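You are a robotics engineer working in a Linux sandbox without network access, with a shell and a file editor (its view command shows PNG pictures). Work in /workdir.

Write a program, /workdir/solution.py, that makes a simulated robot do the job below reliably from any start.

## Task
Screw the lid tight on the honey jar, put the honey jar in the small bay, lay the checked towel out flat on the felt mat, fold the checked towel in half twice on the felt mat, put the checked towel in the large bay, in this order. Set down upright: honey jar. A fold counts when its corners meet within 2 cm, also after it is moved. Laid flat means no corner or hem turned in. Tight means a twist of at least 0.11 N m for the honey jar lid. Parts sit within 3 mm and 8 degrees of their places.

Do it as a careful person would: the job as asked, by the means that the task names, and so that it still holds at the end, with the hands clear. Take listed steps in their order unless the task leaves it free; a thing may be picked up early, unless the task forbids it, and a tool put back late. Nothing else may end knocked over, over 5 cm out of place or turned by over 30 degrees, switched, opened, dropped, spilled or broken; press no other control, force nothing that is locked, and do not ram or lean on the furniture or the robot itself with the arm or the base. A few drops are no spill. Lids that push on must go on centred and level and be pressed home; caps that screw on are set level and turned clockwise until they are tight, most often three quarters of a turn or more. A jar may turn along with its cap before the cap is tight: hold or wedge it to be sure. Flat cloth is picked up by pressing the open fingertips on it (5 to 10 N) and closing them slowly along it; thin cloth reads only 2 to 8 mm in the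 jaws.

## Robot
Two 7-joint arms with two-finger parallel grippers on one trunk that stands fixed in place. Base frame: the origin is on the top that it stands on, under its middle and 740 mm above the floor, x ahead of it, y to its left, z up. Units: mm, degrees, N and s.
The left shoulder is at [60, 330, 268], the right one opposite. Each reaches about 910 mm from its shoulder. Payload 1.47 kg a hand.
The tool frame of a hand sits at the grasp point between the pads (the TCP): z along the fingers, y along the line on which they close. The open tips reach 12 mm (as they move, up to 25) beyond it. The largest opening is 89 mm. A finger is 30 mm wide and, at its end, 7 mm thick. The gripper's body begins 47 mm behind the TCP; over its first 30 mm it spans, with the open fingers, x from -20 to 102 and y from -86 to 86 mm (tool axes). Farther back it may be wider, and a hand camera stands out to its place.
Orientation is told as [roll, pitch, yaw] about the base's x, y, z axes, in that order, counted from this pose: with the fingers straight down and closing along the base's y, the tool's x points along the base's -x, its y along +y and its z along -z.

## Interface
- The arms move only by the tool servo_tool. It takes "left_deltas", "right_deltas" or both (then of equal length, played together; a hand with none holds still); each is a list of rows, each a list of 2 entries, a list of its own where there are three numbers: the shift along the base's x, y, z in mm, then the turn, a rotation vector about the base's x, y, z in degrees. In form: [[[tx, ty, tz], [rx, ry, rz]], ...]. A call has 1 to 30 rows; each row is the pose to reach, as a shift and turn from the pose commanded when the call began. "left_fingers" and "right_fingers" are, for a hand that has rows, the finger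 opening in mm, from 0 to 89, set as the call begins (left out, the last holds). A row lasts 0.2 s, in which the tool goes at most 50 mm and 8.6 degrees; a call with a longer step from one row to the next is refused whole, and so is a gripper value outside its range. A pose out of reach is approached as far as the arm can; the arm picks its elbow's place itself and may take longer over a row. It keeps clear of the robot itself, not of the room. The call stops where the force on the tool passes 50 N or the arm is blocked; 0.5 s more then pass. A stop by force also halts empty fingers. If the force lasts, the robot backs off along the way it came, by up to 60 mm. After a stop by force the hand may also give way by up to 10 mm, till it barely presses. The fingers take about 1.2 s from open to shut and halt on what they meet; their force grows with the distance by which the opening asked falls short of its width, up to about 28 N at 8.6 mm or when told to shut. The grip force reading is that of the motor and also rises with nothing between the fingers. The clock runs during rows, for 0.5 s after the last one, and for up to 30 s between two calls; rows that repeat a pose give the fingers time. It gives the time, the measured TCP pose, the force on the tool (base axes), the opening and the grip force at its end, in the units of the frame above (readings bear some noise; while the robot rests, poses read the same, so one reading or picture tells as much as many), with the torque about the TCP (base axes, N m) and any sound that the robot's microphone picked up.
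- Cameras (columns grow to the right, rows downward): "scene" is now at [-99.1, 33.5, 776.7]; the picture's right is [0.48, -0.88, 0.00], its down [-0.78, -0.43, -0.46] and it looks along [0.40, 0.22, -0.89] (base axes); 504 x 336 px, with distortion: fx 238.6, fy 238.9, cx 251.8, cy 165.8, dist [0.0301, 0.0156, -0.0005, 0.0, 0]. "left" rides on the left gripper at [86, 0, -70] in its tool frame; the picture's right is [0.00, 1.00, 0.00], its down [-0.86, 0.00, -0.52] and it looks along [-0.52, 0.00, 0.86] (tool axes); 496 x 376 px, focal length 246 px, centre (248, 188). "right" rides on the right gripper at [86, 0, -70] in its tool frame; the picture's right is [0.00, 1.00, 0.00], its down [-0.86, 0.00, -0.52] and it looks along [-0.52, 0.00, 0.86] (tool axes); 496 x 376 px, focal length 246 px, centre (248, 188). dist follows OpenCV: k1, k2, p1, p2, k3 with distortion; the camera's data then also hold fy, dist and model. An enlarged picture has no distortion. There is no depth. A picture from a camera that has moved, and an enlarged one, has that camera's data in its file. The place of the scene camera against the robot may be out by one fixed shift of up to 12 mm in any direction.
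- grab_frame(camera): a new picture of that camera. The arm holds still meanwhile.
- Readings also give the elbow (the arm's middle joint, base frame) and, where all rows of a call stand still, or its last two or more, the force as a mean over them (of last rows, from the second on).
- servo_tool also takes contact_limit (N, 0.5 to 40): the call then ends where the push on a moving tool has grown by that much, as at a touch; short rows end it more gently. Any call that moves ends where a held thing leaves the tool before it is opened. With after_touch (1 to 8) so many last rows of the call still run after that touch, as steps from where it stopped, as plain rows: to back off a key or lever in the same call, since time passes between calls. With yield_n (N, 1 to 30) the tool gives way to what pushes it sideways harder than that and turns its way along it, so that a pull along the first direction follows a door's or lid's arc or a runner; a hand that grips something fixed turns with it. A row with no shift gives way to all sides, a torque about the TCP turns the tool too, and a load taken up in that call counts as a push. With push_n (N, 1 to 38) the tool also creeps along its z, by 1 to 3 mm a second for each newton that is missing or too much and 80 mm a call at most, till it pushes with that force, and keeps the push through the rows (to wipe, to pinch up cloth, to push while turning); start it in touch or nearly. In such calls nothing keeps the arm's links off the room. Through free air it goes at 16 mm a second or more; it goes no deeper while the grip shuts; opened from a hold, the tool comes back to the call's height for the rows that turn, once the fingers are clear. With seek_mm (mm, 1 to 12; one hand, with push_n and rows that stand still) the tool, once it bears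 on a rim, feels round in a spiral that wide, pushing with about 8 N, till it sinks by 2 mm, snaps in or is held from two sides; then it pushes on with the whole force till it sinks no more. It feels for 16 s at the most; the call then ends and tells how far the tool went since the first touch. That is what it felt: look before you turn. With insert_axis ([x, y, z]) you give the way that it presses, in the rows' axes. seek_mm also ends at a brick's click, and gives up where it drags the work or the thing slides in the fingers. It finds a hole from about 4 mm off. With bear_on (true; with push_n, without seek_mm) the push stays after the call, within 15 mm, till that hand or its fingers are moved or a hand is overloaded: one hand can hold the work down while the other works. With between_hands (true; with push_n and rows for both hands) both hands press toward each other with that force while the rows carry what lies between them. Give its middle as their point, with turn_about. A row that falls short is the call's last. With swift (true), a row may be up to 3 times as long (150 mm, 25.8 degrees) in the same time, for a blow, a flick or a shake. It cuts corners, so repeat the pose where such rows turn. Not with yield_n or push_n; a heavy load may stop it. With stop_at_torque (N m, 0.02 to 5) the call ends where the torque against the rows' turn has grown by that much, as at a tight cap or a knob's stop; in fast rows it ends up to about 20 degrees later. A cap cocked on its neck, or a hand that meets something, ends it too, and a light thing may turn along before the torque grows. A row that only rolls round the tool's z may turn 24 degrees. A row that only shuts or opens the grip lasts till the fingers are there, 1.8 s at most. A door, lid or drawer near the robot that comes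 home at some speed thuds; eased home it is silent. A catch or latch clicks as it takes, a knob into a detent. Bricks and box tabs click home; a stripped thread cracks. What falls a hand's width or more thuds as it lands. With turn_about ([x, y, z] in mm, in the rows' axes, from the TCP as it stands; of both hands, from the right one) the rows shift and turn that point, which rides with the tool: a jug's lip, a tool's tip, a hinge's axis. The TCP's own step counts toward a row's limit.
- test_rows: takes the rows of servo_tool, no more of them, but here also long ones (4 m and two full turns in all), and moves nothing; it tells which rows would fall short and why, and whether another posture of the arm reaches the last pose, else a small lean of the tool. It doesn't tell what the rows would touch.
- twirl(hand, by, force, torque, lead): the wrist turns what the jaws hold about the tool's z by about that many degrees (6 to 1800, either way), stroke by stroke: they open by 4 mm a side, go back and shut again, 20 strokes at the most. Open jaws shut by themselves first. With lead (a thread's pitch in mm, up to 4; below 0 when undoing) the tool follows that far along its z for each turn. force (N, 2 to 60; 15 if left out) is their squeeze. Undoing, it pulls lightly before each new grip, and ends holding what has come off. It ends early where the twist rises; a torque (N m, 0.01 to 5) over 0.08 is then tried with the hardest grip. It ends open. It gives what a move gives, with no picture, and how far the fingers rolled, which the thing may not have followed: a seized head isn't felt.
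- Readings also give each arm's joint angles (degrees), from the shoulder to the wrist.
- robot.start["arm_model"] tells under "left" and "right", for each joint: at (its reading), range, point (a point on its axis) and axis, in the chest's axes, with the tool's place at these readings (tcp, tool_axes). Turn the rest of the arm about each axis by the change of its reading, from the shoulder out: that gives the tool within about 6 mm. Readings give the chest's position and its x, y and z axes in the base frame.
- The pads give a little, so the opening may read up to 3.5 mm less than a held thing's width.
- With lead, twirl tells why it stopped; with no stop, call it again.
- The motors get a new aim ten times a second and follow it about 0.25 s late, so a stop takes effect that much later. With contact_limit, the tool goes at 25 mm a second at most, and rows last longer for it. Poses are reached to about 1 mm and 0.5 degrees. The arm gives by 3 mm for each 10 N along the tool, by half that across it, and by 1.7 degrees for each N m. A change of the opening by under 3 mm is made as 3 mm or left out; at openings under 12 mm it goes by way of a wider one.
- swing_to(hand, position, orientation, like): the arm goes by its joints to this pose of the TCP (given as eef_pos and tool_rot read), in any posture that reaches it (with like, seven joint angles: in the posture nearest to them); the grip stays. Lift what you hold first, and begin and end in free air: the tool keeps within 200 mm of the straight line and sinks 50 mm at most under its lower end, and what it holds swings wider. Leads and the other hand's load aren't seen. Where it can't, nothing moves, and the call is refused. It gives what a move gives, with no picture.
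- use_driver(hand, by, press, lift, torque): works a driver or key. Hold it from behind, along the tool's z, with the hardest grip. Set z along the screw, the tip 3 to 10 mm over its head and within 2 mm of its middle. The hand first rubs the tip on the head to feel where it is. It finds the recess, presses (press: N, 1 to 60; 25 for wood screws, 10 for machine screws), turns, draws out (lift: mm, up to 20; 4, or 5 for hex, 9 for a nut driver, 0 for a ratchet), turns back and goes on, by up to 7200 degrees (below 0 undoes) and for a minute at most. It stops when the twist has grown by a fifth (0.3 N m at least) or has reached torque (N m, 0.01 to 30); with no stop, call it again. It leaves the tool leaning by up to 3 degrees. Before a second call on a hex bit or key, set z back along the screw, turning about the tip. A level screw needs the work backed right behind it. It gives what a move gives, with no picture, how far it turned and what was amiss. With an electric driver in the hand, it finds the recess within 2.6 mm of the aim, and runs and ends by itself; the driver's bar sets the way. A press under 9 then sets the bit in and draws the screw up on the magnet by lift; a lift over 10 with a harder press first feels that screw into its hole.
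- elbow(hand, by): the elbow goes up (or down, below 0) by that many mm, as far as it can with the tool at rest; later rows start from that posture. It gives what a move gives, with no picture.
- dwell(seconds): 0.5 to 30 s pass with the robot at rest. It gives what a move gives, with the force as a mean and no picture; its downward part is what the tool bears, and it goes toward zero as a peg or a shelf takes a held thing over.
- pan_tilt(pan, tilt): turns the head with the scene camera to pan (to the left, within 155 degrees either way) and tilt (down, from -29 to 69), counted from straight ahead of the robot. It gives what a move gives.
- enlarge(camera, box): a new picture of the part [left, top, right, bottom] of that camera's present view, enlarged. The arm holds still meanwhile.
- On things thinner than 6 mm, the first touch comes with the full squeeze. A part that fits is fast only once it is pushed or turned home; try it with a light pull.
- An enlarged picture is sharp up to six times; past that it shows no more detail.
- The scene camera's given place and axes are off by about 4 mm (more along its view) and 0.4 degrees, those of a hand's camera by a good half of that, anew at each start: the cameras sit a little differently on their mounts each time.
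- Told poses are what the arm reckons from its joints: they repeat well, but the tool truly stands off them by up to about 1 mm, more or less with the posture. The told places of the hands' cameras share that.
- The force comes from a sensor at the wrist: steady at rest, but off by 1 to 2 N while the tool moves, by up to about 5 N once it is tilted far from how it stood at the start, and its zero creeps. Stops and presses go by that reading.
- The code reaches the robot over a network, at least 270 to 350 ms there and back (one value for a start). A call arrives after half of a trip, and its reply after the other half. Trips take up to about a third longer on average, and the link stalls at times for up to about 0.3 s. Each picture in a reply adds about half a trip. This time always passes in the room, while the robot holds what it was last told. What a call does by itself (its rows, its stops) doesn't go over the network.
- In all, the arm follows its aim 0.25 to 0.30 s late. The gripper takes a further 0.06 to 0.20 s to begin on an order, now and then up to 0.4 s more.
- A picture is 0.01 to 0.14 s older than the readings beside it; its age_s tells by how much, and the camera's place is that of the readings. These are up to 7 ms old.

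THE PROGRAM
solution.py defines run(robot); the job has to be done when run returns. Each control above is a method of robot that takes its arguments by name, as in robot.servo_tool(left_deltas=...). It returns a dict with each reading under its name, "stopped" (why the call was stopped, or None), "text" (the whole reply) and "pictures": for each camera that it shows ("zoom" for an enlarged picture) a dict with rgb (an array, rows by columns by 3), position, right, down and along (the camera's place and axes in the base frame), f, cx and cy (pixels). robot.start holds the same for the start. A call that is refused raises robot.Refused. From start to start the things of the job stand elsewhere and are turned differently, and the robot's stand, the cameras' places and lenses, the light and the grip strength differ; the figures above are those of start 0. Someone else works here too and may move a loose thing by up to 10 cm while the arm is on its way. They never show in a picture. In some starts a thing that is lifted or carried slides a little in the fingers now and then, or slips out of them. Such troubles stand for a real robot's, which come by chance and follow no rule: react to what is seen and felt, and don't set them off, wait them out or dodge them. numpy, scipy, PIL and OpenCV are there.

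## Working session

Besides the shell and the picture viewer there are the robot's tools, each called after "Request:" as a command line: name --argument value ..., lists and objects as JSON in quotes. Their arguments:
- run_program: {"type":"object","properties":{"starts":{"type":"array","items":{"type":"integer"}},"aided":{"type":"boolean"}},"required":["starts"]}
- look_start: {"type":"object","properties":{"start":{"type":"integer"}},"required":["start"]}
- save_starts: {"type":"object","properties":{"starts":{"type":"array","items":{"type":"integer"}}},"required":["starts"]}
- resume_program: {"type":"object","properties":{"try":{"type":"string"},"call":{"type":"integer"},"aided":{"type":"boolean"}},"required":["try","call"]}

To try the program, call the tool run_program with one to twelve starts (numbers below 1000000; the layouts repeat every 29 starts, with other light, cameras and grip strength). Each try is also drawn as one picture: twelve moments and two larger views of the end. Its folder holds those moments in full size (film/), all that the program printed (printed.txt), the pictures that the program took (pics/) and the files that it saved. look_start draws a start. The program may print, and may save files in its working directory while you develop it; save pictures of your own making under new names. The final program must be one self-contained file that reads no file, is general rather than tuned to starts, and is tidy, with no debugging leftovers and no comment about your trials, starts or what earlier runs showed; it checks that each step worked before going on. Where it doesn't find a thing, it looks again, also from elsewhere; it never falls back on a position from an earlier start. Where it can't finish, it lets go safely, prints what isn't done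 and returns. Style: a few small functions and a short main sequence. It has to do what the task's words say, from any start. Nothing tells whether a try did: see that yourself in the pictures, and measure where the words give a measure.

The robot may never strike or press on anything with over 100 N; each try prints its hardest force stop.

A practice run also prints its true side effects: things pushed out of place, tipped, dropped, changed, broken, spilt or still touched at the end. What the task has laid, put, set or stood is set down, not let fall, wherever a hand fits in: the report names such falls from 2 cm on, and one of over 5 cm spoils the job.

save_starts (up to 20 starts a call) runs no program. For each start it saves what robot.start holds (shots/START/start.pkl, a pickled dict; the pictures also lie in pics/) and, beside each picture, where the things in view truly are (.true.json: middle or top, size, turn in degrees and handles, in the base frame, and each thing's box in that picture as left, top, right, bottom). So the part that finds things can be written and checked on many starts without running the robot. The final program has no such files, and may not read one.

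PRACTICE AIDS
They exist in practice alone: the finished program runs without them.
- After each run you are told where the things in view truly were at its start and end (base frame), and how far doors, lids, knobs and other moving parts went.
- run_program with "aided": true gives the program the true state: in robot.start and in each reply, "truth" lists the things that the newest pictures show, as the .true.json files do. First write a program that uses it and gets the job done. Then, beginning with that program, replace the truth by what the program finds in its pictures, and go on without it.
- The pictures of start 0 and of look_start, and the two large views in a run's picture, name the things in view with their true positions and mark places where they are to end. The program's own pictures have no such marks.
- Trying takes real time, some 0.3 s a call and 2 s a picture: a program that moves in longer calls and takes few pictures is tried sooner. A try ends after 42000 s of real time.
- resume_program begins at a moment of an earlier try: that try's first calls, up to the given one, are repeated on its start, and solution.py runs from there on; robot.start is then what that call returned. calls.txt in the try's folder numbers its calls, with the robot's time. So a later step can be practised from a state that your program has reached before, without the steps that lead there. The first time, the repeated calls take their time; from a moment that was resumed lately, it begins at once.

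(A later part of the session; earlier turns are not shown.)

```bash
cd /workdir; cat dev.py tmp/batch.py tmp/sol_exp.py tmp/job.py tmp/j1.py tmp/f2.py tmp/sum.py tmp/pic.py tmp/cs.sh; cat tmp/batch.json; ls runs | tail -30; nproc; free -g
```

```text
"""development harness: builds the program from src/ and logs every call"""
import sys, glob, time, json, numpy as np, cv2, os
np.set_printoptions(precision=1,suppress=True,linewidth=200)
def build(files=None):
    files=files or sorted(glob.glob('/workdir/src/*.py'))
    return '\n\n'.join(open(f).read().strip('\n')+'\n' for f in files)
def load():
    import types
    src=build();open('built.py','w').write(src)
    m=types.ModuleType('built');exec(compile(src,os.path.abspath('built.py'),'exec'),m.__dict__);return m
class Late(Exception):pass
class Spy:
    def __init__(s,robot,limit=1e9):
        s.limit=limit
        s.r=robot;s.start=robot.start;s.Refused=robot.Refused;s.f=open('log.txt','w');s.n=0;s.t0=time.time();s.truth={};s.last={}
        s.note(robot.start);s.s=dict(robot.start)
    def note(s,o):
        for t in o.get('truth',[]): s.truth[t['name']]=t
    def log(s,*a): print(*a,file=s.f,flush=True)
    def __getattr__(s,name):
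        def f(**k):
            s.n+=1
            if time.time()-s.t0>s.limit:raise Late()
            fr=sys._getframe(1);who=[]
            while fr and len(who)<2:
                if fr.f_code.co_name not in('call','move','go','grip','swing','picture','f','<lambda>'):who.append(fr.f_code.co_name)
                fr=fr.f_back
            try:o=getattr(s.r,name)(**k)
            except s.Refused as e:
                s.log(s.n,name,who,'REFUSED',e,{a:b for a,b in k.items() if 'deltas' not in a});raise
            s.note(o);s.s.update(o)
            hs=[h for h in('left','right') if h+'_deltas' in k or k.get('hand')==h]
            opt=' '.join(f'{a}={b}' for a,b in k.items() if a not in('left_deltas','right_deltas','position','orientation','like','hand'))
            s.log(f"#{s.n} t={s.s.get('time',0):.1f} r={time.time()-s.t0:.0f} {name} {'<'.join(who)} {opt}")
            if name!='test_rows':
              for h in hs:
                g=lambda n:np.array(o[h+'_'+n])
                s.log(f"      {h[0]} {g('eef_pos')} {g('tool_rot').round().astype(int)} F{g('force')} T{o[h+'_ft_torque']} w={o[h+'_gripper_width']}/{o[h+'_grasp_force']} el{g('elbow').round().astype(int)} j7={int(g('joint angles')[6])}")
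            for l in o['text'].split('\n'):
                if not l.startswith(('time','left_','right_','chest','head pan','taken','left joints','right joints','stops so')) and 'f, cx' not in l and 'changed by as much' not in l: s.log('      !',l)
            for n,t in s.truth.items():
                if n=='checked towel': d=f"{np.array(t['own_corners']).astype(int).tolist()} open={t['lies_open']} top={t['top_z']:.0f}"
                else: d=f"{np.array(t.get('centre',t.get('top'))).astype(int).tolist()} yaw={t['yaw']:.0f} tilt={t.get('tilt')}"
                if s.last.get(n)!=d and n!='candle': s.log('      *',n,d)
                s.last[n]=d
            for c,p in o.get('pictures',{}).items():
                os.makedirs('my',exist_ok=True)
                cv2.imwrite(f'my/{s.n:03d}_{c}.png',p['rgb'][...,::-1])
                json.dump({**{a:(b.tolist() if hasattr(b,'tolist') else b) for a,b in p.items() if a!='rgb'},'truth':s.truth,'who':who,'state':{a:b for a,b in s.s.items() if a.startswith(('left_','right_'))}},open(f'my/{s.n:03d}_{c}.json','w'))
            return o
        return f
import sys,os,traceback,time;sys.path.insert(0,'/workdir');sys.path.insert(0,'/workdir/tmp')
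import dev, numpy as np, json
def run(robot):
    cfg=json.load(open('/workdir/tmp/batch.json'))
    M=dev.load();spy=dev.Spy(robot,limit=cfg['minutes']*60);rig=M.Rig(spy)
    M.print=lambda *a:(print(*a) if str(a[0]).startswith(('TROUBLE','DONE')) else None,spy.log('>>>',*a))
    M.VARIANT.update(cfg['variants'].get(os.getcwd().split('start')[-1],{}));M.print('VARIANT',M.VARIANT)
    def attempt(n,step,*a):
        try:return M.keep_trying(rig,n,step,*a)
        except M.Trouble as t:M.print('TROUBLE',t,[f.name for f in traceback.extract_tb(t.__traceback__)][2:])
    try:
        table=M.survey(rig)
        jar=attempt(3,M.close_jar,table)
        if jar is not None:attempt(2,M.stow_jar,table,jar)
        attempt(3,M.fold_and_stow,table)
        M.print('DONE')
    except dev.Late:M.print('TROUBLE late')
import sys,os,traceback,time;sys.path.insert(0,'/workdir');sys.path.insert(0,'/workdir/tmp')
import dev, numpy as np
def run(robot):
    M=dev.load();spy=dev.Spy(robot);rig=M.Rig(spy)
    M.print=lambda *a:(print(*a),spy.log('>>>',*a))
    print(time.strftime('%T'))
    import exp3
    try:exp3.go(M,rig,spy)
    except M.Trouble as t:M.print('TROUBLE',t,[f.name for f in traceback.extract_tb(t.__traceback__)][1:])
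    print(time.strftime('%T'))
import json,sys
def q(*jobs): json.dump([j if isinstance(j,dict) else {'do':j} for j in jobs],open('/workdir/tmp/queue.json','w'))
SPADE='''
crease=np.array([387.,220.5]);outward=direction(87.7)
def spade(inset,z,tilt,w=89):
    p=np.array([0,0,0,*(tilt*across(outward)),90+heading(outward)]);A=tool_axes(p);s=np.sign(A[:2,1]@outward)
    p[:3]=np.array([*(crease-inset*outward),z+7*np.sin(np.radians(tilt))])-A@[0,s*w/2,FINGER_REACH-13*(max(w-22,0)/67)**2];return p
zoom=lambda:rig.call('enlarge',camera='left',box=[40,110,330,330])
'''
PROP=SPADE+'''
along=-across(outward)
def prop(inset,z,side=-60,w=70,lean=22):
    p=np.array([0,0,0,*(10*across(outward)+lean*across(-along)),360+heading(along)]);A=tool_axes(p);s=np.sign(A[:2,1]@outward)
    p[:3]=np.array([*(crease-inset*outward+side*along),z+1.2])-A@[-15*np.sign(A[2,0]),s*w/2,FINGER_REACH-13*(max(w-22,0)/67)**2];return p
'''
LAY='''
rig.pinched['left']=TIP_MIDDLE
def lay(path,y=600):
    for p in path:
        carry(rig,{'left':[[x,y,z] for x,z in p]},step=20);truth(str(p[-1]))
    slip_off(rig, ["left"])
    look(rig, "left", table.tray.at(LARGE_BAY + 80, 0), 240, 180);truth('end')
'''
LIFT=SPADE+'''
along=-across(outward);corner=np.array([305.,224.])
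def corner_up(h,inward=10,w=50,ins=15):
    low=leaning(corner+9*along-ins*outward,-along,22,360+heading(along))
    travel(rig,'right',low+[-60,-120,120,0,0,0])
    rig.go('right',low+[-25,0,75,0,0,0],fingers=w)
    print('pinch',pinch(rig,'right',low,w),rig.width('right'))
    home=rig.pose('right')
    rig.go('right',home+[0,-inward,h-14,0,0,0],step=20)
    return home
'''
from job import *
q('''
p=fold_across(rig,table,box([430,120],STRIP_SIZE));truth('folded')
''')
import sys,re,json,numpy as np,glob
run=sys.argv[1]
for d in sorted(glob.glob(f'/workdir/runs/{run}_start*')):
    calls=[];C=None
    for l in open(d+'/log.txt'):
        if l.startswith('#'):calls.append(dict(h=l,C=C,w={}))
        elif '* checked towel' in l:C=calls[-1]['C']=np.array(json.loads(l.split('checked towel')[1].split(' open')[0]));calls[-1]['top']=l.split('top=')[1].strip()
        elif re.match(r' +[lr] \[',l):calls[-1]['w'][l.split()[0]]=(re.search(r'w=([\d.]+)',l)[1],re.search(r'\[([^]]*)\]',l)[1])
        elif l.startswith('>>> first'):calls[-1]['first']=1
    i=[k for k,c in enumerate(calls) if 'first' in c]
    if not i:continue
    C0=calls[i[0]]['C'];order=sorted(range(4),key=lambda k:(-(C0[k,1]>C0[:,1].mean()).astype(int),-C0[k,2]))
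    print('==',d.split('start')[-1],'order: left top, left low, right top, right low',C0[order][:,:2].tolist())
    for c in calls[i[0]:i[0]+36]:
        if any(k in c['h'] for k in('nip<','rise<hold','left_fingers=0','shift_pair','check_size')) or 'fold_across<' in c['h'] and 'top' in c:
            X=c['C'][order];print('  ',c['h'].split()[0],c['h'].split()[4][:10],'dx',(X[:,0]-X[:,0].mean()).round().astype(int),'dy',(X-C0[order])[:,1] if X[0,1]-X[2,1]>100 else X[:,1]-X[:,1].min(),'z',X[:,2],{k:v[0] for k,v in c['w'].items()},c.get('top',''))
# sum.py run [starts] : one line of events per start
import sys,glob,re,json,numpy as np
run=sys.argv[1];only=sys.argv[2:]
for d in sorted(glob.glob(f'/workdir/runs/{run}_start*'),key=lambda d:int(d.split('start')[-1])):
    s=d.split('start')[-1]
    if only and s not in only:continue
    out=[];n='';C=None
    for l in open(d+'/log.txt'):
        if l.startswith('#'):n=l.split()[0]
        if '* checked towel' in l:C=np.array(json.loads(l.split('checked towel')[1].split(' open')[0]))
        if not l.startswith('>>>'):continue
        l=re.sub(r'np\.float64\(([^)]*)\)',r'\1',l[4:].strip());w=l.split()[0];N=[float(x) for x in re.findall(r'-?\d+\.?\d*',l)]
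        D=lambda i,j:int(np.linalg.norm(C[i]-C[j]))
        if w in('VARIANT','side'):continue
        if w=='span':out.append(f'sp{N[0]:.0f}')
        elif w=='flaps':pass
        elif w=='trails':out.append('tr'+'/'.join(f'{x:.0f}' for x in N))
        elif w=='near':out.append(f'{n}near{np.hypot(N[0]-N[2],N[1]-N[3]):.0f}:{N[-2]:.0f},{N[-1]:.0f}')
        elif w=='flat':out.append(f'{n}flat{N[0]:.2f}:'+','.join(f'{x:.0f}' for x in N[1:5])+f':{max(N[5:]):.0f}')
        elif w=='first':out.append(f'{n}FIRST{N[2]:.0f}x{N[3]:.0f}(true {D(1,2)},{D(0,3)})')
        elif w in('second','clamp','laid'):out.append(f'{n}{w.upper()}'+('%.0fx%.0f'%(N[2],N[3]) if w=='second' else ''.join(map(str,N[:1])))+f'(gap {max(D(i,j) for i in range(4) for j in range(4))})')
        elif w=='beneath':out.append(f'{n}ben{N[0]:.0f}/w{N[1]}/m{N[2]:.0f}')
        else:out.append(f'{n}<{l.replace("fold_and_stow: ","")[:48]}>')
    print(f'== {s}:',' '.join(out))
import json,cv2,numpy as np,sys
sys.path.insert(0,'/workdir')
import dev
M=dev.load()
def pic(f):
    j=json.load(open(f.replace('.png','.json')));p={k:(np.array(v) if isinstance(v,list) else v) for k,v in j.items()}
    p['rgb']=cv2.imread(f)[...,::-1].copy()
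    p['fingers']=[] if 'zoom' in f or 'scene' in f else [M.FINGER_IN_VIEW,M.FINGER_IN_VIEW*[-1,1]+[496,0]]
    return p
def box(c,size):return M.Box([np.array(c[:2])+np.array(size)/2*[a,b] for a in(1,-1) for b in(1,-1)])
def table(p):
    c=np.array(p['truth']['felt mat']['top'][:2]);return M.Table(box(c,M.MAT_SIZE),box(c+[10,425],M.TRAY_SIZE))
import glob,os,functools
@functools.lru_cache(None)
def _shift(d,hand):
    A=[]
    for f in sorted(glob.glob(d+f'/*_{hand}.png')):
        p=pic(f)
        if p['state'][hand+'_gripper_width']>87.5:A.append(M.camera_shift(p))
        if len(A)==3:break
    return np.median(A,0) if A else np.zeros(3)
def cpic(f):
    p=pic(f);hand=f[:-4].split('_')[-1]
    if hand in('left','right') and not p.get('calibrated'):p['position']=p['position']+_shift(os.path.dirname(f),hand)@np.array([p['right'],p['down'],p['along']])
    return p
def find(pattern,who):
    return [f.replace('.json','.png') for f in sorted(glob.glob(pattern)) if who(json.load(open(f)).get('who',['','']))]
#!/bin/bash
# cs.sh dir from to: corner history
awk -v a=${2:-0} -v b=${3:-9999} '/^#/{n=substr($1,2)+0} n>=a&&n<=b' /workdir/runs/$1/log.txt | grep "^#\|checked towel" | cut -c1-130 | grep -B1 "checked" | grep -v '^--' | paste - - | sed -E 's/ +/ /g; s/servo_tool//; s/checked towel//; s/ [rt]=[0-9.]*//g; s/<[a-z_<>]*//; s/, /,/g; s/ open=[0-9.]*//; s/_fingers//g' | tr -d '\t*'
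{"minutes": 95, "variants": {"30": {"lift": 44, "sag": 4, "turn": 90, "wide": 48}, "32": {"lift": 52, "sag": 11, "turn": 90, "wide": 48}, "33": {"lift": 60, "sag": 18, "turn": 90, "wide": 48}, "36": {"lift": 44, "sag": 4, "turn": -90, "wide": 48}, "37": {"lift": 52, "sag": 11, "turn": -90, "wide": 48}, "38": {"lift": 60, "sag": 18, "turn": -90, "wide": 48}, "39": {"lift": 44, "sag": 4, "turn": 90, "wide": 60}, "42": {"lift": 52, "sag": 11, "turn": 90, "wide": 60}, "43": {"lift": 60, "sag": 18, "turn": 90, "wide": 60}, "44": {"lift": 44, "sag": 4, "turn": -90, "wide": 60}, "46": {"lift": 52, "sag": 11, "turn": -90, "wide": 60}, "47": {"lift": 60, "sag": 18, "turn": -90, "wide": 60}}}058_start4
058_start9
059_start24
059_start25
059_start27
059_start28
059_start31
059_start34
059_start35
059_start41
059_start45
059_start51
059_start52
059_start55
060_start3
061_start3
062_start3
063_start3
064_start30
064_start32
064_start33
064_start36
064_start37
064_start38
064_start39
064_start42
064_start43
064_start44
064_start46
064_start47
2
               total        used        free      shared  buff/cache   available
Mem:               3           0           3           0           0           3
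Swap:              0           0           0
```

```bash
cd /workdir; ls tmp | tr '\n' ' '; echo; ls runs | awk -F_ '{c[$1]++; s[$1]=$2} END{for(k in c)print k":"c[k]":"s[k]}' | sort | tr '\n' ' '; echo; cat tmp/exp3.py; which gcc cc g++ clang; python3 -c "import mujoco" ; python3 -c "import numba"; python3 tmp/sum.py 064 | cut -c1-420
```

```text
__pycache__ a.png aim.py batch.json batch.py bay.py built.py cal.py cal2.py cs.sh e1.py ed.py exp1.py exp2.py exp3.py exp3_a.py exp3_b.py exp3_c.py exp_jar.py f1.py f2.py fake.py ik1.py j1.py job.py lg.sh m.png mont0.png mont1.png mont2.png pic.py queue.json seat.py sol_019.py sol_exp.py src_017 src_019 src_045 src_057 src_058 src_059 src_before_scene st.py sum.py t1.py t10.py t2.py t3.py t4.py t5.py t6.py t7.py t8.py v1.py x z.py 
002:1:start1 004:1:start0 005:1:start3 006:1:start0 007:1:start0 008:1:start0 009:1:start0 010:4:start3 011:1:start0 012:1:start0 013:2:start29 014:12:start9 015:12:start9 016:1:start22 017:12:start9 018:3:start22 019:12:start8 020:1:start2 021:1:start2 022:1:start2 023:1:start3 024:1:start3 025:1:start3 026:1:start3 027:1:start3 028:1:start3 029:1:start3 030:1:start3 031:1:start3 032:1:start3 033:1:start3 034:1:start3 035:1:start3 036:1:start3 037:1:start3 038:1:start3 039:1:start3 040:1:start3 041:1:start3 042:1:start3 043:1:start3 044:1:start3 045:1:start3 046:1:start3 047:1:start3 048:1:start3 049:1:start3 050:1:start3 051:1:start3 052:1:start3 053:1:start3 054:1:start3 055:1:start3 056:1:start3 057:1:start3 058:12:start9 059:12:start55 060:1:start3 061:1:start3 062:1:start3 063:1:start3 064:12:start47 
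import numpy as np,json
def go(M,rig,spy):
    Q=json.load(open('/workdir/tmp/queue.json'));job=Q.pop(0);json.dump(Q,open('/workdir/tmp/queue.json','w'));M.print(job.get("v",""))
    def box(c,size):return M.Box([np.array(c[:2])+np.array(size)/2*[a,b] for a in(1,-1) for b in(1,-1)])
    c=np.array(job.get('mat',[315,160]));table=M.Table(box(c,M.MAT_SIZE),box(c+[10,425],M.TRAY_SIZE))
    M.VARIANT.update(job.get('v',{}))
    def C():return np.array(spy.truth['checked towel']['own_corners'])
    def truth(tag=''):
        t=spy.truth['checked towel'];M.print(tag,str(C().astype(int).tolist()).replace(' ',''),t['lies_open'],t['top_z'],'gap',int(max(np.linalg.norm(a-b) for a in C() for b in C())))
    exec(job['do'],{**vars(M),**locals()})
== 30: sp471 sp441 tr215/220/229 #123near461:3,1 #142flat1.04:7,12,6,4:4 sp437 #169FIRST175x468(true 3,2) #186ben11/w3.1/m2 #202SECOND184x251(gap 24) #226CLAMP3.1(gap 27) #238LAID(gap 42) #238<DONE>
== 32: sp470 sp441 tr8/18/1 sp469 sp379 tr194/210/210 #165near459:2,11 sp436 tr221/222/222 #195near458:3,2 #214flat1.04:6,13,5,7:5 sp437 #241FIRST174x468(true 3,4) #258ben28/w2.0/m3 #258<the strip's hems could not be gripped> #296<no corner of the towel was found> #312<TROUBLE late>
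== 33: sp471 sp409 tr242/245/241 #153near427:18,2 sp399 tr218/219/217 #183near418:1,7 sp416 tr222/226/230 #213near429:4,4 sp400 tr225/230/233 #243near427:3,1 sp470 sp399 tr224/229/233 #305near462:5,0 #310<TROUBLE late>
== 36: sp471 sp441 tr229/231/232 #128near457:1,1 #147flat1.05:4,9,10,11:3 sp436 #174FIRST175x469(true 10,3) #191ben15/w3.5/m4 #207SECOND180x252(gap 28) #231CLAMP3.2(gap 27) #243LAID(gap 24) #243<DONE>
== 37: #17<close_jar: the jar is not in the right hand> sp469 sp440 tr234/234/231 #159near457:3,3 #178flat1.04:3,4,6,8:3 sp437 #205FIRST174x468(true 5,7) #222ben29/w3.2/m3 #222<the strip's hems could not be gripped> sp410 sp470 sp388 tr231/235/234 #299near460:4,4 #318flat1.00:9,7,-0,-1:8 sp429 #345FIRST179x464(true 3,2) #348<TROUBLE late>
== 38: sp419 sp469 sp419 tr215/195/166 #152near455:5,1 #171flat1.02:2,6,7,2:7 sp435 #198FIRST176x470(true 3,8) #215ben28/w11.1/m2 #215<the strip's hems could not be gripped> #246<no corner of the towel was found> #295<TROUBLE late>
== 39: sp414 sp470 sp381 tr222/232/234 #149near455:1,1 #168flat1.02:6,8,4,-0:4 sp432 #195FIRST177x465(true 9,7) #212ben1/w10.9/m3 #228SECOND204x265(gap 116) #228<the second fold is not even> sp422 sp430 sp422 #293<TROUBLE late>
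== 42: sp460 sp387 tr231/230/225 #129near453:5,4 #148flat1.03:6,13,3,4:4 sp435 #175FIRST176x466(true 5,3) #192ben10/w4.4/m3 #208SECOND174x245(gap 16) #233CLAMP3.3(gap 16) #245LAID(gap 16) #245<DONE>
== 43: sp410 sp469 sp413 tr235/233/220 #150near461:3,6 #169flat1.03:4,11,9,4:6 sp432 #196FIRST176x470(true 4,8) #213ben2/w3.1/m3 #229SECOND185x258(gap 34) #229<the second fold is not even> sp417 sp469 sp436 tr224/227/228 #299near456:4,2 #303<TROUBLE late>
== 44: sp416 sp468 sp404 tr247/257/264 #155near457:7,1 #174flat1.03:4,6,6,7:2 sp437 #201FIRST173x474(true 5,7) #218ben18/w4.0/m3 #234SECOND179x246(gap 26) #259CLAMP3.2(gap 25) #261<stopped (left hand): the arm was blocked; the co> sp385 #296<TROUBLE late>
== 46: sp469 sp410 tr43/125/195 sp468 sp443 tr184/200/214 #169near455:6,2 #188flat1.04:10,8,2,8:5 sp437 #215FIRST175x467(true 3,5) #232ben28/w2.8/m3 #232<the strip's hems could not be gripped> sp425 sp470 sp437 #302<TROUBLE late>
== 47: sp469 sp411 tr236/166/109 sp470 sp429 tr228/215/196 #201near514:59,4 sp438 tr229/231/233 #231near460:4,2 #250flat1.04:8,12,6,10:7 sp434 #277FIRST176x468(true 1,3) #293<TROUBLE late>which: no gcc in (/usr/local/sbin:/usr/local/bin:/usr/sbin:/usr/bin:/sbin:/bin)
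which: no cc in (/usr/local/sbin:/usr/local/bin:/usr/sbin:/usr/bin:/sbin:/bin)
which: no g++ in (/usr/local/sbin:/usr/local/bin:/usr/sbin:/usr/bin:/sbin:/bin)
which: no clang in (/usr/local/sbin:/usr/local/bin:/usr/sbin:/usr/bin:/sbin:/bin)
Traceback (most recent call last):
  File "<string>", line 1, in <module>
    import numba
ModuleNotFoundError: No module named 'numba'
```

```bash
cd /workdir; for r in $(ls runs | awk -F_ '{c[$1]++; s[$1]=$0} END{for(k in c)if(c[k]==1)print s[k]}' | sort | sed -n '8,60p'); do echo "=== $r"; grep -h '^>>>' runs/$r/log.txt 2>/dev/null | cut -c5-230 | head -7; done | head -230
```

```text
=== 011_start0
=== 012_start0
=== 016_start22
tip [472. 483.] [array([-1. , -0.1]), array([ 0.2, -1. ])]
tip [527.  36.] [array([0., 1.]), array([-1. , -0.1])]
tip [531.  38.] [array([-0.,  1.]), array([-1. , -0.1])]
tip [539.  43.] [array([-0.1,  1. ]), array([-1. , -0.3])]
span 427.8121992913829
corners {(1, 1): array([536., 444.]), (1, -1): array([534.5,   3. ]), (-1, 1): array([233., 453.]), (-1, -1): array([209. , -10.5])}
corners {(1, 1): array([510.5, 460.5]), (1, -1): array([522.5,   1.5]), (-1, 1): array([203., 447.]), (-1, -1): array([195.5,  -4.5])}
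=== 020_start2
=== 021_start2
=== 022_start2
=== 023_start3
pressed [[574, 343, -79], [580, -100, -71], [326, -101, 4], [340, 348, 4]] 0.79 7.0 w 88.3 71.3
dragged [[541, 313, 1], [534, -76, 3], [209, -99, 4], [227, 346, 4]] 0.94 35.0 w 88.3 71.3
TROUBLE stopped in row 2 (right hand): the held thing left the tool; the commanded pose is now the measured one ['go', 'rise', 'move']
=== 024_start3
{'kind': 'scoop', 'w': 58, 'thick': 3.0}
lever (np.float64(16.356312835889163), np.float64(7.8)) [490.2 119.8  25.3  -0.    2.2 270. ]
lever 45.333333333333336 (np.float64(29.76164943292323), np.float64(6.5)) [486.2 119.6  27.6  -0.1   2.7 270.1]
 [[511, 347, 6], [513, -106, 5], [512, -110, 4], [512, 347, 4]] 0.52 13.0 w 46.5 88.7
TROUBLE stopped in row 3 (left hand): the held thing left the tool; the commanded pose is now the measured one ['go', 'scoop', 'go', 'move']
=== 025_start3
{'kind': 'plain', 'w': 56, 'force': 22, 'inset': 12, 'lean': 0}
closed [[541, 323, 1], [530, -85, 2], [513, -109, 4], [513, 342, 10]] 0.51 25.0 w 3.1 88.7
lifted [[563, 287, 1], [547, -59, 1], [513, -109, 4], [513, 342, 10]] 0.5 92.0 w 2.8 88.7
=== 026_start3
{'kind': 'plain', 'w': 50, 'force': 16, 'inset': 3, 'lean': 17}
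closed [[540, 322, 1], [530, -87, 2], [514, -107, 4], [520, 336, 9]] 0.5 23.0 w 4.3 88.7
lifted [[562, 282, 1], [555, -46, 1], [514, -107, 4], [519, 336, 10]] 0.49 99.0 w 2.8 88.7
=== 027_start3
{'kind': 'scoop', 'w': 60, 'thick': 1.8, 'pin': False}
lever (np.float64(-9.913750759309059), np.float64(8.2)) [488.8 119.4  24.6  -0.    1.5 270. ]
closed [[518, 345, 6], [514, -103, 5], [513, -107, 4], [513, 344, 4]] 0.45 23.0 w 11.5 88.7
lifted [[554, 298, 1], [543, -49, 1], [513, -107, 4], [511, 343, 11]] 0.46 104.0 w 11.5 88.7
=== 028_start3
{'kind': 'scoop', 'w': 60, 'thick': 1.8}
lever (np.float64(-2.032658447848671), np.float64(8.5)) [488.5 119.9  24.5   0.    1.7 269.9]
lever 46.666666666666664 (np.float64(-3.4831025223562957), np.float64(8.399999999999999)) [481.6 119.7  27.4   0.2   2.1 270. ]
 [[512, 346, 6], [513, -105, 5], [512, -109, 4], [512, 346, 4]] 0.52 19.0 w 44.3 88.7
lever 33.33333333333333 (np.float64(-5.414824404852627), np.float64(6.7)) [476.3 119.8  28.6  -0.2   2.6 270. ]
 [[512, 345, 6], [514, -104, 5], [513, -108, 4], [512, 345, 4]] 0.5 22.0 w 33.2 88.7
lever 20.0 (np.float64(5.00518947689516), np.float64(7.7)) [469.6 120.   28.9  -0.2   3.8 270.3]
=== 029_start3
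{'kind': 'three', 'd': 60, 'lean': 28, 'overlap': 9}
top pinched [[524, 322, 6], [522, -82, 5], [521, -86, 4], [518, 331, 6]] 0.47 52.0 w 88.7 4.0
top lifted [[533, 285, 5], [531, -50, 5], [531, -54, 4], [528, 295, 5]] 0.43 113.0 w 88.7 4.0
bottom pinched [[533, 285, 5], [531, -50, 5], [531, -53, 4], [528, 295, 5]] 0.43 112.0 w 43.7 4.0
top back [[534, 288, 5], [531, -52, 5], [531, -56, 4], [528, 297, 5]] 0.43 54.0 w 43.7 4.0
top released [[534, 288, 5], [531, -52, 5], [531, -56, 4], [528, 297, 5]] 0.44 49.0 w 43.7 36.0
=== 030_start3
{'kind': 'pinch', 'd': 60, 'lean': 0.01}
closed [[511,348,6],[513,-106,5],[512,-110,4],[511,347,5]] 0.52 11.0 w 88.7 0.0
lifted [[511,348,6],[513,-106,5],[512,-110,4],[511,347,5]] 0.52 11.0 w 88.7 0.0
=== 031_start3
{'kind': 'pinch', 'd': 12, 'lean': 28}
closed [[534,324,3],[534,-81,5],[533,-86,4],[521,336,7]] 0.48 26.0 w 88.7 3.7
lifted [[575,271,1],[553,-41,1],[533,-86,4],[520,335,10]] 0.46 123.0 w 88.7 2.5
=== 032_start3
{'kind': 'pinch', 'd': 32, 'lean': 28}
closed [[523,331,5],[530,-81,4],[525,-91,4],[519,336,4]] 0.48 30.0 w 88.7 3.7
lifted [[580,261,1],[564,-23,1],[525,-91,4],[518,335,10]] 0.46 134.0 w 88.7 2.8
=== 033_start3
{'kind': 'pinch', 'd': 52, 'lean': 28, 'y': 130}
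closed [[533,320,2],[523,-87,4],[512,-109,4],[512,339,11]] 0.49 31.0 w 88.7 5.9
lifted [[567,233,1],[556,-35,1],[512,-109,4],[512,339,10]] 0.43 135.0 w 88.7 1.9
=== 034_start3
{'kind': 'drag', 'over': 10, 'drag': 14, 'l0': -6, 'l1': 5}
[ 0.8 -0.5 -1.3  0.1 -0.1 -0.1]
dragged [[512,346,6],[513,-104,5],[512,-110,4],[511,347,4]] 0.52 15.0 w 44.0 88.7
closed [[525,327,6],[527,-88,5],[524,-97,4],[520,336,5]] 0.5 25.0 w 2.8 88.7
lifted [[568,264,1],[550,-36,1],[524,-97,4],[519,335,10]] 0.47 118.0 w 2.8 88.7
=== 035_start3
{'kind': 'rock', 'over': 9, 'drag': 24, 'l0': -7, 'l1': 16, 'far': 5}
dragged [[512,344,6],[514,-103,5],[512,-110,4],[511,347,5]] 0.52 19.0 w 44.0 88.7
closed [[525,324,6],[525,-85,5],[524,-92,4],[524,327,5]] 0.49 28.0 w 4.3 88.7
lifted [[528,315,6],[530,-73,5],[529,-80,4],[527,317,5]] 0.46 72.0 w 4.0 88.7
=== 036_start3
{'kind': 'finish'}
crease [352. 120.]
crease pinched [[511,314,6],[512,-74,5],[510,-81,4],[511,316,5]] 0.45 45.0 w 4.0 4.7
[497.8 120.9  80.5] [366.3 119.6  79. ]
taut [[502,282,6],[501,-43,5],[500,-50,4],[503,284,5]] 0.37 110.0 w 4.0 4.7
[357.7 119.7  78.8]
hang [[452,137,47],[456,112,44],[464,121,40],[460,128,43]] 0.06 281.0 w 4.0 4.7
=== 037_start3
{'kind': 'stow', 'w': 50, 'thick': 7}
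side [array([489.2, -49.2]), array([322.9, -78.9])]
[406.2 -64.7] [ 0.2 -1. ] 190.10858834424528
[ 0.4 -2.4 -1.4 -0.2 -0.1  0.2]
 [[455,169,10],[468,158,5],[469,168,7],[464,167,12]] 0.26 23.0 w 38.8 36.0
 [[455,169,10],[468,158,5],[469,168,7],[463,168,12]] 0.26 29.0 w 29.4 36.0
 [[455,171,10],[468,160,5],[469,170,6],[463,170,11]] 0.25 31.0 w 20.5 36.0
=== 038_start3
{'kind': 'stow', 'w': 80, 'thick': 7, 'n': 5, 'L': 190}
side [array([489.1, -49. ]), array([322.7, -78.9])]
[406.1 -64.8] [ 0.2 -1. ] 190.1826061292212
[ 0.5 -1.2 -1.8 -0.3  0.1  0. ]
 [[455,169,10],[468,158,5],[469,168,7],[463,167,12]] 0.26 26.0 w 66.0 36.0
 [[455,169,10],[468,158,5],[469,168,7],[463,168,12]] 0.25 36.0 w 51.1 36.0
 [[456,176,10],[468,165,5],[469,175,7],[464,175,12]] 0.25 37.0 w 36.3 36.0
=== 039_start3
{'kind': 'stow', 'w': 50, 'thick': 7, 'side': -80, 'rot': -45, 'L': 260}
side [array([489.3, -50.4]), array([322.6, -77.7])]
[327.1 -77.8] [-0.6 -0.8] 144.32979690846753
[ 8.3  2.4 36.3 -1.4  1.3  3.6]
 [[456,169,10],[468,158,5],[469,168,7],[464,167,12]] 0.26 22.0 w 40.0 35.6
 [[456,169,10],[468,158,5],[469,168,7],[464,167,12]] 0.26 22.0 w 30.1 35.3
 [[456,169,10],[468,158,5],[469,168,7],[464,167,12]] 0.26 22.0 w 20.1 35.6
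=== 040_start3
{'kind': 'D', 'w': 56, 'thick': 6}
[-0.1 -1.4 -2.  -0.6  0.3 -0.1]
closed [[454,167,12],[468,158,6],[469,168,7],[462,164,16]] 0.25 25.0 w 4.0 88.7
hang [[443,66,64],[477,39,60],[451,49,47],[444,73,58]] 0.09 307.0 w 4.0 88.7
over [[203,683,63],[230,719,54],[222,690,44],[193,689,57]] 0.09 305.0 w 3.7 88.7
laid [[179,657,7],[285,681,19],[236,697,7],[190,669,9]] 0.23 47.0 w 3.7 88.7
end [[179,657,7],[285,681,19],[236,697,7],[190,669,10]] 0.26 42.0 w 88.7 88.7
=== 041_start3
{'kind': 'E', 'lean': 25, 'w': 56, 'in': 20, 'up': 70, 'fwd': 25, 'yaw': 235}
corner pinched [[453,165,10],[468,157,6],[467,165,7],[461,164,12]] 0.25 39.0 w 88.7 3.7
corner up [[452,161,10],[469,152,6],[468,160,7],[460,159,12]] 0.22 106.0 w 88.7 3.7
=== 042_start3
{'do': "p=fold_across(rig,table,box([430,120],STRIP_SIZE));truth('folded');stow_towel(rig,table,p);truth('end')"}
side [array([515.2, 352.5]), array([ 509.6, -113.9])]
beneath 0.8214285714285714 -0.048606407 [33.2 33.7 25. ] 4.3
side [array([534.1, 322.2]), array([529.8, -86.2])]
beneath 0.7193877551020408 -0.055894993 [26.  26.7 20.6] 4.3
TROUBLE the strip's hems could not be pinched ['go', '<module>', 'fold_across', 'hold_middle']
=== 043_start3

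second [373.1 107.2] [179.1 242.3] 0.9278593433908208
folded [[445,0,4],[454,-8,7],[453,-14,5],[447,-12,4]] 0.26 29.0 gap 16
side [array([304.8, 224. ]), array([469.2, 217.5])]
TROUBLE stopped in row 21 (left hand): the arm was blocked (forearm on something outside); the commanded pose is now the measured one ['go', '<module>', 'stow_towel', 'carry', 'move']
=== 044_start3

z 3.0445025100285683
 [[445,-1,4],[454,-9,7],[452,-14,5],[447,-12,4]] 0.25 29.0 gap 14
 [[445,-1,4],[454,-9,7],[452,-14,5],[447,-12,4]] 0.24 43.0 gap 14
 [[445,-1,4],[454,-9,7],[452,-14,5],[447,-12,4]] 0.23 45.0 gap 14
 [[445,-1,4],[454,-10,7],[452,-15,5],[447,-13,4]] 0.21 45.0 gap 15
=== 045_start3

 [[445,-1,4],[454,-10,7],[452,-15,5],[447,-13,4]] 0.23 42.0 gap 15
 [[445,-1,4],[454,-10,7],[452,-15,5],[447,-13,4]] 0.23 41.0 gap 15
closed [[445,-1,4],[454,-10,7],[452,-15,5],[447,-13,4]] 0.23 42.0 gap 15
2.5
=== 046_start3

 [[445,-1,4],[454,-9,7],[452,-14,5],[447,-12,4]] 0.22 54.0 gap 14
 [[445,-1,4],[454,-9,7],[452,-14,5],[447,-12,4]] 0.22 42.0 gap 14
closed [[445,0,4],[456,26,9],[451,-13,7],[447,-11,4]] 0.22 43.0 gap 39
7.8
=== 047_start3

side [array([304.8, 224.2]), array([467.1, 217.9])]
floor 3.0992323501709436
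clamp 0.0
TROUBLE the towel slipped from the left hand ['go', '<module>', 'stow_towel', 'clamp_packet', 'check_pinches']
=== 048_start3

 [[445,0,4],[454,-8,7],[453,-13,5],[447,-12,4]] 0.24 38.0 gap 15
 [[443,-4,4],[450,-16,7],[449,-20,5],[444,-17,4]] 0.21 88.0 gap 17
 [[445,-6,4],[452,-19,7],[451,-22,5],[446,-19,4]] 0.23 57.0 gap 17
closed [[445,-6,4],[452,-21,7],[451,-24,5],[445,-20,4]] 0.23 46.0 gap 19
3.7
=== 049_start3

floor 2.815214188230687
 [[445,0,4],[454,-9,7],[453,-14,5],[447,-12,4]] 0.25 40.0 gap 16
 [[445,-8,4],[452,-19,7],[450,-24,5],[445,-21,4]] 0.23 35.0 gap 16
closed [[445,-8,4],[453,-17,7],[450,-24,5],[445,-21,4]] 0.24 33.0 gap 16
4.0
=== 050_start3

TROUBLE stopped in row 3 (left hand): the arm was blocked (forearm on something outside); the commanded pose is now the measured one ['go', '<module>', 'stow_towel', 'carry', 'move']
=== 051_start3

floor 3.0056740577372523
 [[445,0,4],[454,-8,7],[453,-14,5],[447,-12,4]] 0.26 29.0 gap 16
 [[444,-6,4],[451,-17,7],[450,-22,5],[444,-20,4]] 0.24 32.0 gap 17
 [[444,-6,4],[451,-17,7],[450,-22,5],[444,-20,4]] 0.24 32.0 gap 17
closed [[443,-9,4],[450,-20,7],[449,-25,5],[443,-23,4]] 0.24 32.0 gap 17
3.7
=== 052_start3

swung [[165,657,79],[168,656,74],[172,644,61],[164,643,63]] 0.06 300.0 gap 23
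over [[159,657,79],[163,657,74],[167,644,61],[158,643,63]] 0.05 300.0 gap 23
low [[170,656,7],[215,667,13],[185,650,7],[168,644,7]] 0.23 62.0 gap 52
laid [[197,654,11],[227,669,13],[198,653,7],[188,650,11]] 0.26 38.0 gap 43
end [[199,654,11],[230,669,13],[200,653,7],[190,650,11]] 0.27 36.0 gap 44
=== 053_start3

(148, 240) [[137,646,29],[137,643,25],[145,634,12],[137,633,14]] 0.06 251.0 gap 22
(240, 198) [[171,651,7],[196,658,11],[176,645,7],[165,643,7]] 0.11 209.0 gap 34
(400, 20) [[191,648,13],[204,657,13],[185,645,7],[183,644,13]] 0.26 33.0 gap 24
end [[191,648,13],[204,657,13],[185,645,7],[183,643,13]] 0.27 24.0 gap 25
=== 054_start3

(95, 240) [[82,648,30],[83,647,25],[90,636,12],[82,635,14]] 0.06 251.0 gap 23
(200, 185) [[105,651,9],[108,658,11],[115,646,1],[103,641,1]] 0.14 197.0 gap 20
(395, 20) [[193,656,12],[199,667,13],[183,654,7],[183,652,12]] 0.26 37.0 gap 21
end [[192,656,12],[199,667,13],[183,654,7],[182,652,12]] 0.27 37.0 gap 22
=== 055_start3

stroked [[445,-1,4],[452,-15,7],[451,-18,5],[447,-12,4]] 0.26 29.0 gap 18
side [array([304.9, 221.2]), array([467. , 212.9])]
clamp 4.227726477700244 1.9
side [array([306.1, 212.1]), array([467.6, 180.3])]
clamp 4.227726477700237 3.1
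side [array([284.4, 212.2]), array([464.4, 149. ])]
=== 056_start3

floor 2.853492335085665
 [[445,0,4],[454,-8,7],[453,-14,5],[447,-12,4]] 0.26 29.0 gap 16
 [[445,-1,4],[452,-12,7],[451,-17,5],[445,-15,4]] 0.24 33.0 gap 17
 [[445,-1,4],[452,-12,7],[451,-17,5],[445,-15,4]] 0.25 29.0 gap 17
closed [[445,-1,4],[452,-12,7],[451,-17,5],[445,-15,4]] 0.24 34.0 gap 17
2.8
=== 057_start3

pinch True 4.0
up [[442,8,4],[443,14,9],[442,0,7],[442,-1,4]] 0.23 82.0 gap 15
in [[442,8,4],[443,14,9],[442,0,7],[442,-1,4]] 0.23 81.0 gap 15
down [[442,8,4],[442,14,9],[441,0,7],[442,-1,4]] 0.23 52.0 gap 15
free [[442,8,4],[443,14,9],[441,0,7],[442,-1,4]] 0.24 51.0 gap 15
closed [[442,8,4],[443,12,10],[441,-2,7],[442,-2,4]] 0.21 77.0 gap 15
=== 060_start3
```

```bash
cd /workdir; sed -n 30,110p tmp/src_057/g_fold.py; for r in 027 028 035 036; do echo == $r; grep -h '^>>>' runs/${r}_start3/log.txt | cut -c5-200; done
```

```text
def fold_lengthwise(rig, table, corners):
    """Lift the towel by the middles of its short sides, so that the halves hang together, and lay it down again."""
    for hand in HANDS:
        middle, yaw = (corners[1, SIDE[hand]] + corners[-1, SIDE[hand]]) / 2, 180 + 90 * SIDE[hand]
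        middle, outward, _ = see_side(rig, hand, table, middle, SIDE[hand] * LEFTWARD, 160, yaw)
        if not pinch(rig, hand, pinching(hand, middle - PAD_INSET * outward, across(outward), yaw)):
            raise Trouble("the towel's side could not be pinched")
    x, y, _ = between_tips(rig)
    span = hang_between(rig, [x, y, 180], span_of(rig) + 8) - 3
    carry_edge(rig, [[table.edge + 45, y, 180], [table.edge + 45, y, 50]], span)
    carry_edge(rig, [[table.edge - 130, y, 30], [table.edge - 200, y, MAT_TOP + 5]], span, step=25)
    release(rig, HANDS, 30)
    return check_size(rig, table, STRIP_SIZE, "first")


def pinch_hems(rig, hem, outward):
    """Pinch both layers at the strip's open side, and tell whether the lower one came along.

    A pinch takes only what it touches. So the near corners of the fingers draw the upper
    hem back, and the hand then rocks onto their far corners, which land on the lower hem.
    """
    yaw = 180 + heading(outward)
    press(rig, "left", leaning(hem - 13 * outward, -outward, 7, yaw, MAT_TOP + 2 * LAYER), PINCH_OPENING, 4)
    rig.go("left", rig.pose("left") - [*(VARIANT.get("drag", 20) * outward), 0, 0, 0, 0], step=6, push_n=4)
    rig.go("left", leaning(hem - VARIANT.get("far", 3) * outward, outward, 18, yaw), turn=6, rest=2, push_n=PINCH_FORCE)
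    rig.picture("left")
    if not nip(rig, "left"):
        return False
    rise(rig, ["left"], 36)
    picture = rig.picture("left")
    rise(rig, ["left"], -36)
    shade = View(picture, hem - 22 * outward, 7, MAT_TOP).rgb[..., 0].mean() / np.percentile(picture["rgb"][..., 0], 90)
    print("beneath", shade, rig.width("left"))
    if shade > 0.38:
        release(rig, ["left"])
    return "left" in rig.pinched


def hold_middle(rig, table, strip):
    """Take the strip by its middle: the hems in the left hand, the crease in the right."""
    for _ in range(2):
        hem, outward, outline = see_side(rig, "left", table, strip.at(strip.size[0] / 2 - 20, 0), AHEAD, 230, 180, 5)
        if pinch_hems(rig, hem, outward):
            break
    else:
        raise Trouble("the strip's hems could not be pinched")
    depth = ((hem - outline[np.abs((outline - hem) @ across(outward)) < 25]) @ outward).max()
    low = leaning(hem - (depth - 9) * outward, -outward, 17, 360 + heading(outward))
    travel(rig, "right", low + [-60, -120, 120, 0, 0, 0])
    rig.go("right", low + [-25, 0, 75, 0, 0, 0], fingers=PINCH_OPENING)
    if not pinch(rig, "right", low):
        raise Trouble("the strip's crease could not be pinched")


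def fold_across(rig, table, strip):
    """Lift the strip by its middle and lay it down doubled, with the new crease to the left."""
    hold_middle(rig, table, strip)
    x, y, _ = between_tips(rig)
    shift_pair(rig, [[x, y, 80]], step=30)
    apart = unit(tips(rig, "right") - tips(rig, "left"))
    rig.go("right", rig.pose("right") + [*(20 * apart), 0, 0, 0], contact_limit=1.5, may_stop=True)
    shift_pair(rig, [[x, y, 250]], step=30)
    x, end = table.edge - 160, max(200, table.mat.centre[1] - 45)
    shift_pair(rig, [[x, end - 280, 240]], -heading(-apart), rest=3)
    rig.picture("left")
    shift_pair(rig, [[x, end - 150, 140], [x, end - 45, 45]], step=25)
    slant = {"left": VARIANT.get("slant", 45), "right": 15}
    rig.move({hand: [swivel(rig.pose(hand), tips(rig, hand), [tips(rig, hand)[0], end, 20], [-slant[hand], 0, 0])]
              for hand in HANDS}, step=12, turn=6)
    slip_off(rig, HANDS)
    rig.go("right", rig.pose("right") + [-30, -150, 50, 0, 0, 0])
    return check_size(rig, table, PACKET_SIZE, "second")


def scooping(crease, outward, inset, z, opening=70):
    """The slanted pose in which the lower finger ends this far in from the crease, at this height."""
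    slant = VARIANT.get("tilt", 52)
    pose = np.array([0, 0, 0, *(slant * across(outward)), 90 + heading(outward)])
    axes = tool_axes(pose)
    finger = [0, np.sign(axes[:2, 1] @ outward) * (opening / 2 + 7), FINGER_REACH - 13 * (max(opening - 22, 0) / 67) ** 2]
    return pose + np.append([*(crease - inset * outward), z] - axes @ finger, [0, 0, 0])
== 027
{'kind': 'scoop', 'w': 60, 'thick': 1.8, 'pin': False}
lever (np.float64(-9.913750759309059), np.float64(8.2)) [488.8 119.4  24.6  -0.    1.5 270. ]
closed [[518, 345, 6], [514, -103, 5], [513, -107, 4], [513, 344, 4]] 0.45 23.0 w 11.5 88.7
lifted [[554, 298, 1], [543, -49, 1], [513, -107, 4], [511, 343, 11]] 0.46 104.0 w 11.5 88.7
== 028
{'kind': 'scoop', 'w': 60, 'thick': 1.8}
lever (np.float64(-2.032658447848671), np.float64(8.5)) [488.5 119.9  24.5   0.    1.7 269.9]
lever 46.666666666666664 (np.float64(-3.4831025223562957), np.float64(8.399999999999999)) [481.6 119.7  27.4   0.2   2.1 270. ]
 [[512, 346, 6], [513, -105, 5], [512, -109, 4], [512, 346, 4]] 0.52 19.0 w 44.3 88.7
lever 33.33333333333333 (np.float64(-5.414824404852627), np.float64(6.7)) [476.3 119.8  28.6  -0.2   2.6 270. ]
 [[512, 345, 6], [514, -104, 5], [513, -108, 4], [512, 345, 4]] 0.5 22.0 w 33.2 88.7
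lever 20.0 (np.float64(5.00518947689516), np.float64(7.7)) [469.6 120.   28.9  -0.2   3.8 270.3]
 [[514, 341, 5], [515, -99, 5], [514, -103, 4], [513, 340, 4]] 0.48 22.0 w 20.1 88.7
closed [[514, 341, 5], [515, -99, 5], [514, -103, 4], [513, 340, 4]] 0.47 23.0 w 12.1 88.7
lifted [[540, 301, 1], [539, -53, 1], [514, -102, 4], [512, 337, 10]] 0.47 102.0 w 11.2 88.7
== 035
{'kind': 'rock', 'over': 9, 'drag': 24, 'l0': -7, 'l1': 16, 'far': 5}
dragged [[512,344,6],[514,-103,5],[512,-110,4],[511,347,5]] 0.52 19.0 w 44.0 88.7
closed [[525,324,6],[525,-85,5],[524,-92,4],[524,327,5]] 0.49 28.0 w 4.3 88.7
lifted [[528,315,6],[530,-73,5],[529,-80,4],[527,317,5]] 0.46 72.0 w 4.0 88.7
== 036
{'kind': 'finish'}
crease [352. 120.]
crease pinched [[511,314,6],[512,-74,5],[510,-81,4],[511,316,5]] 0.45 45.0 w 4.0 4.7
[497.8 120.9  80.5] [366.3 119.6  79. ]
taut [[502,282,6],[501,-43,5],[500,-50,4],[503,284,5]] 0.37 110.0 w 4.0 4.7
[357.7 119.7  78.8]
hang [[452,137,47],[456,112,44],[464,121,40],[460,128,43]] 0.06 281.0 w 4.0 4.7
laid [[454,170,10],[468,158,5],[469,168,7],[463,167,13]] 0.24 44.0 w 4.0 4.7
end [[456,169,10],[468,158,5],[469,168,7],[464,167,12]] 0.26 22.0 w 88.7 36.0
```

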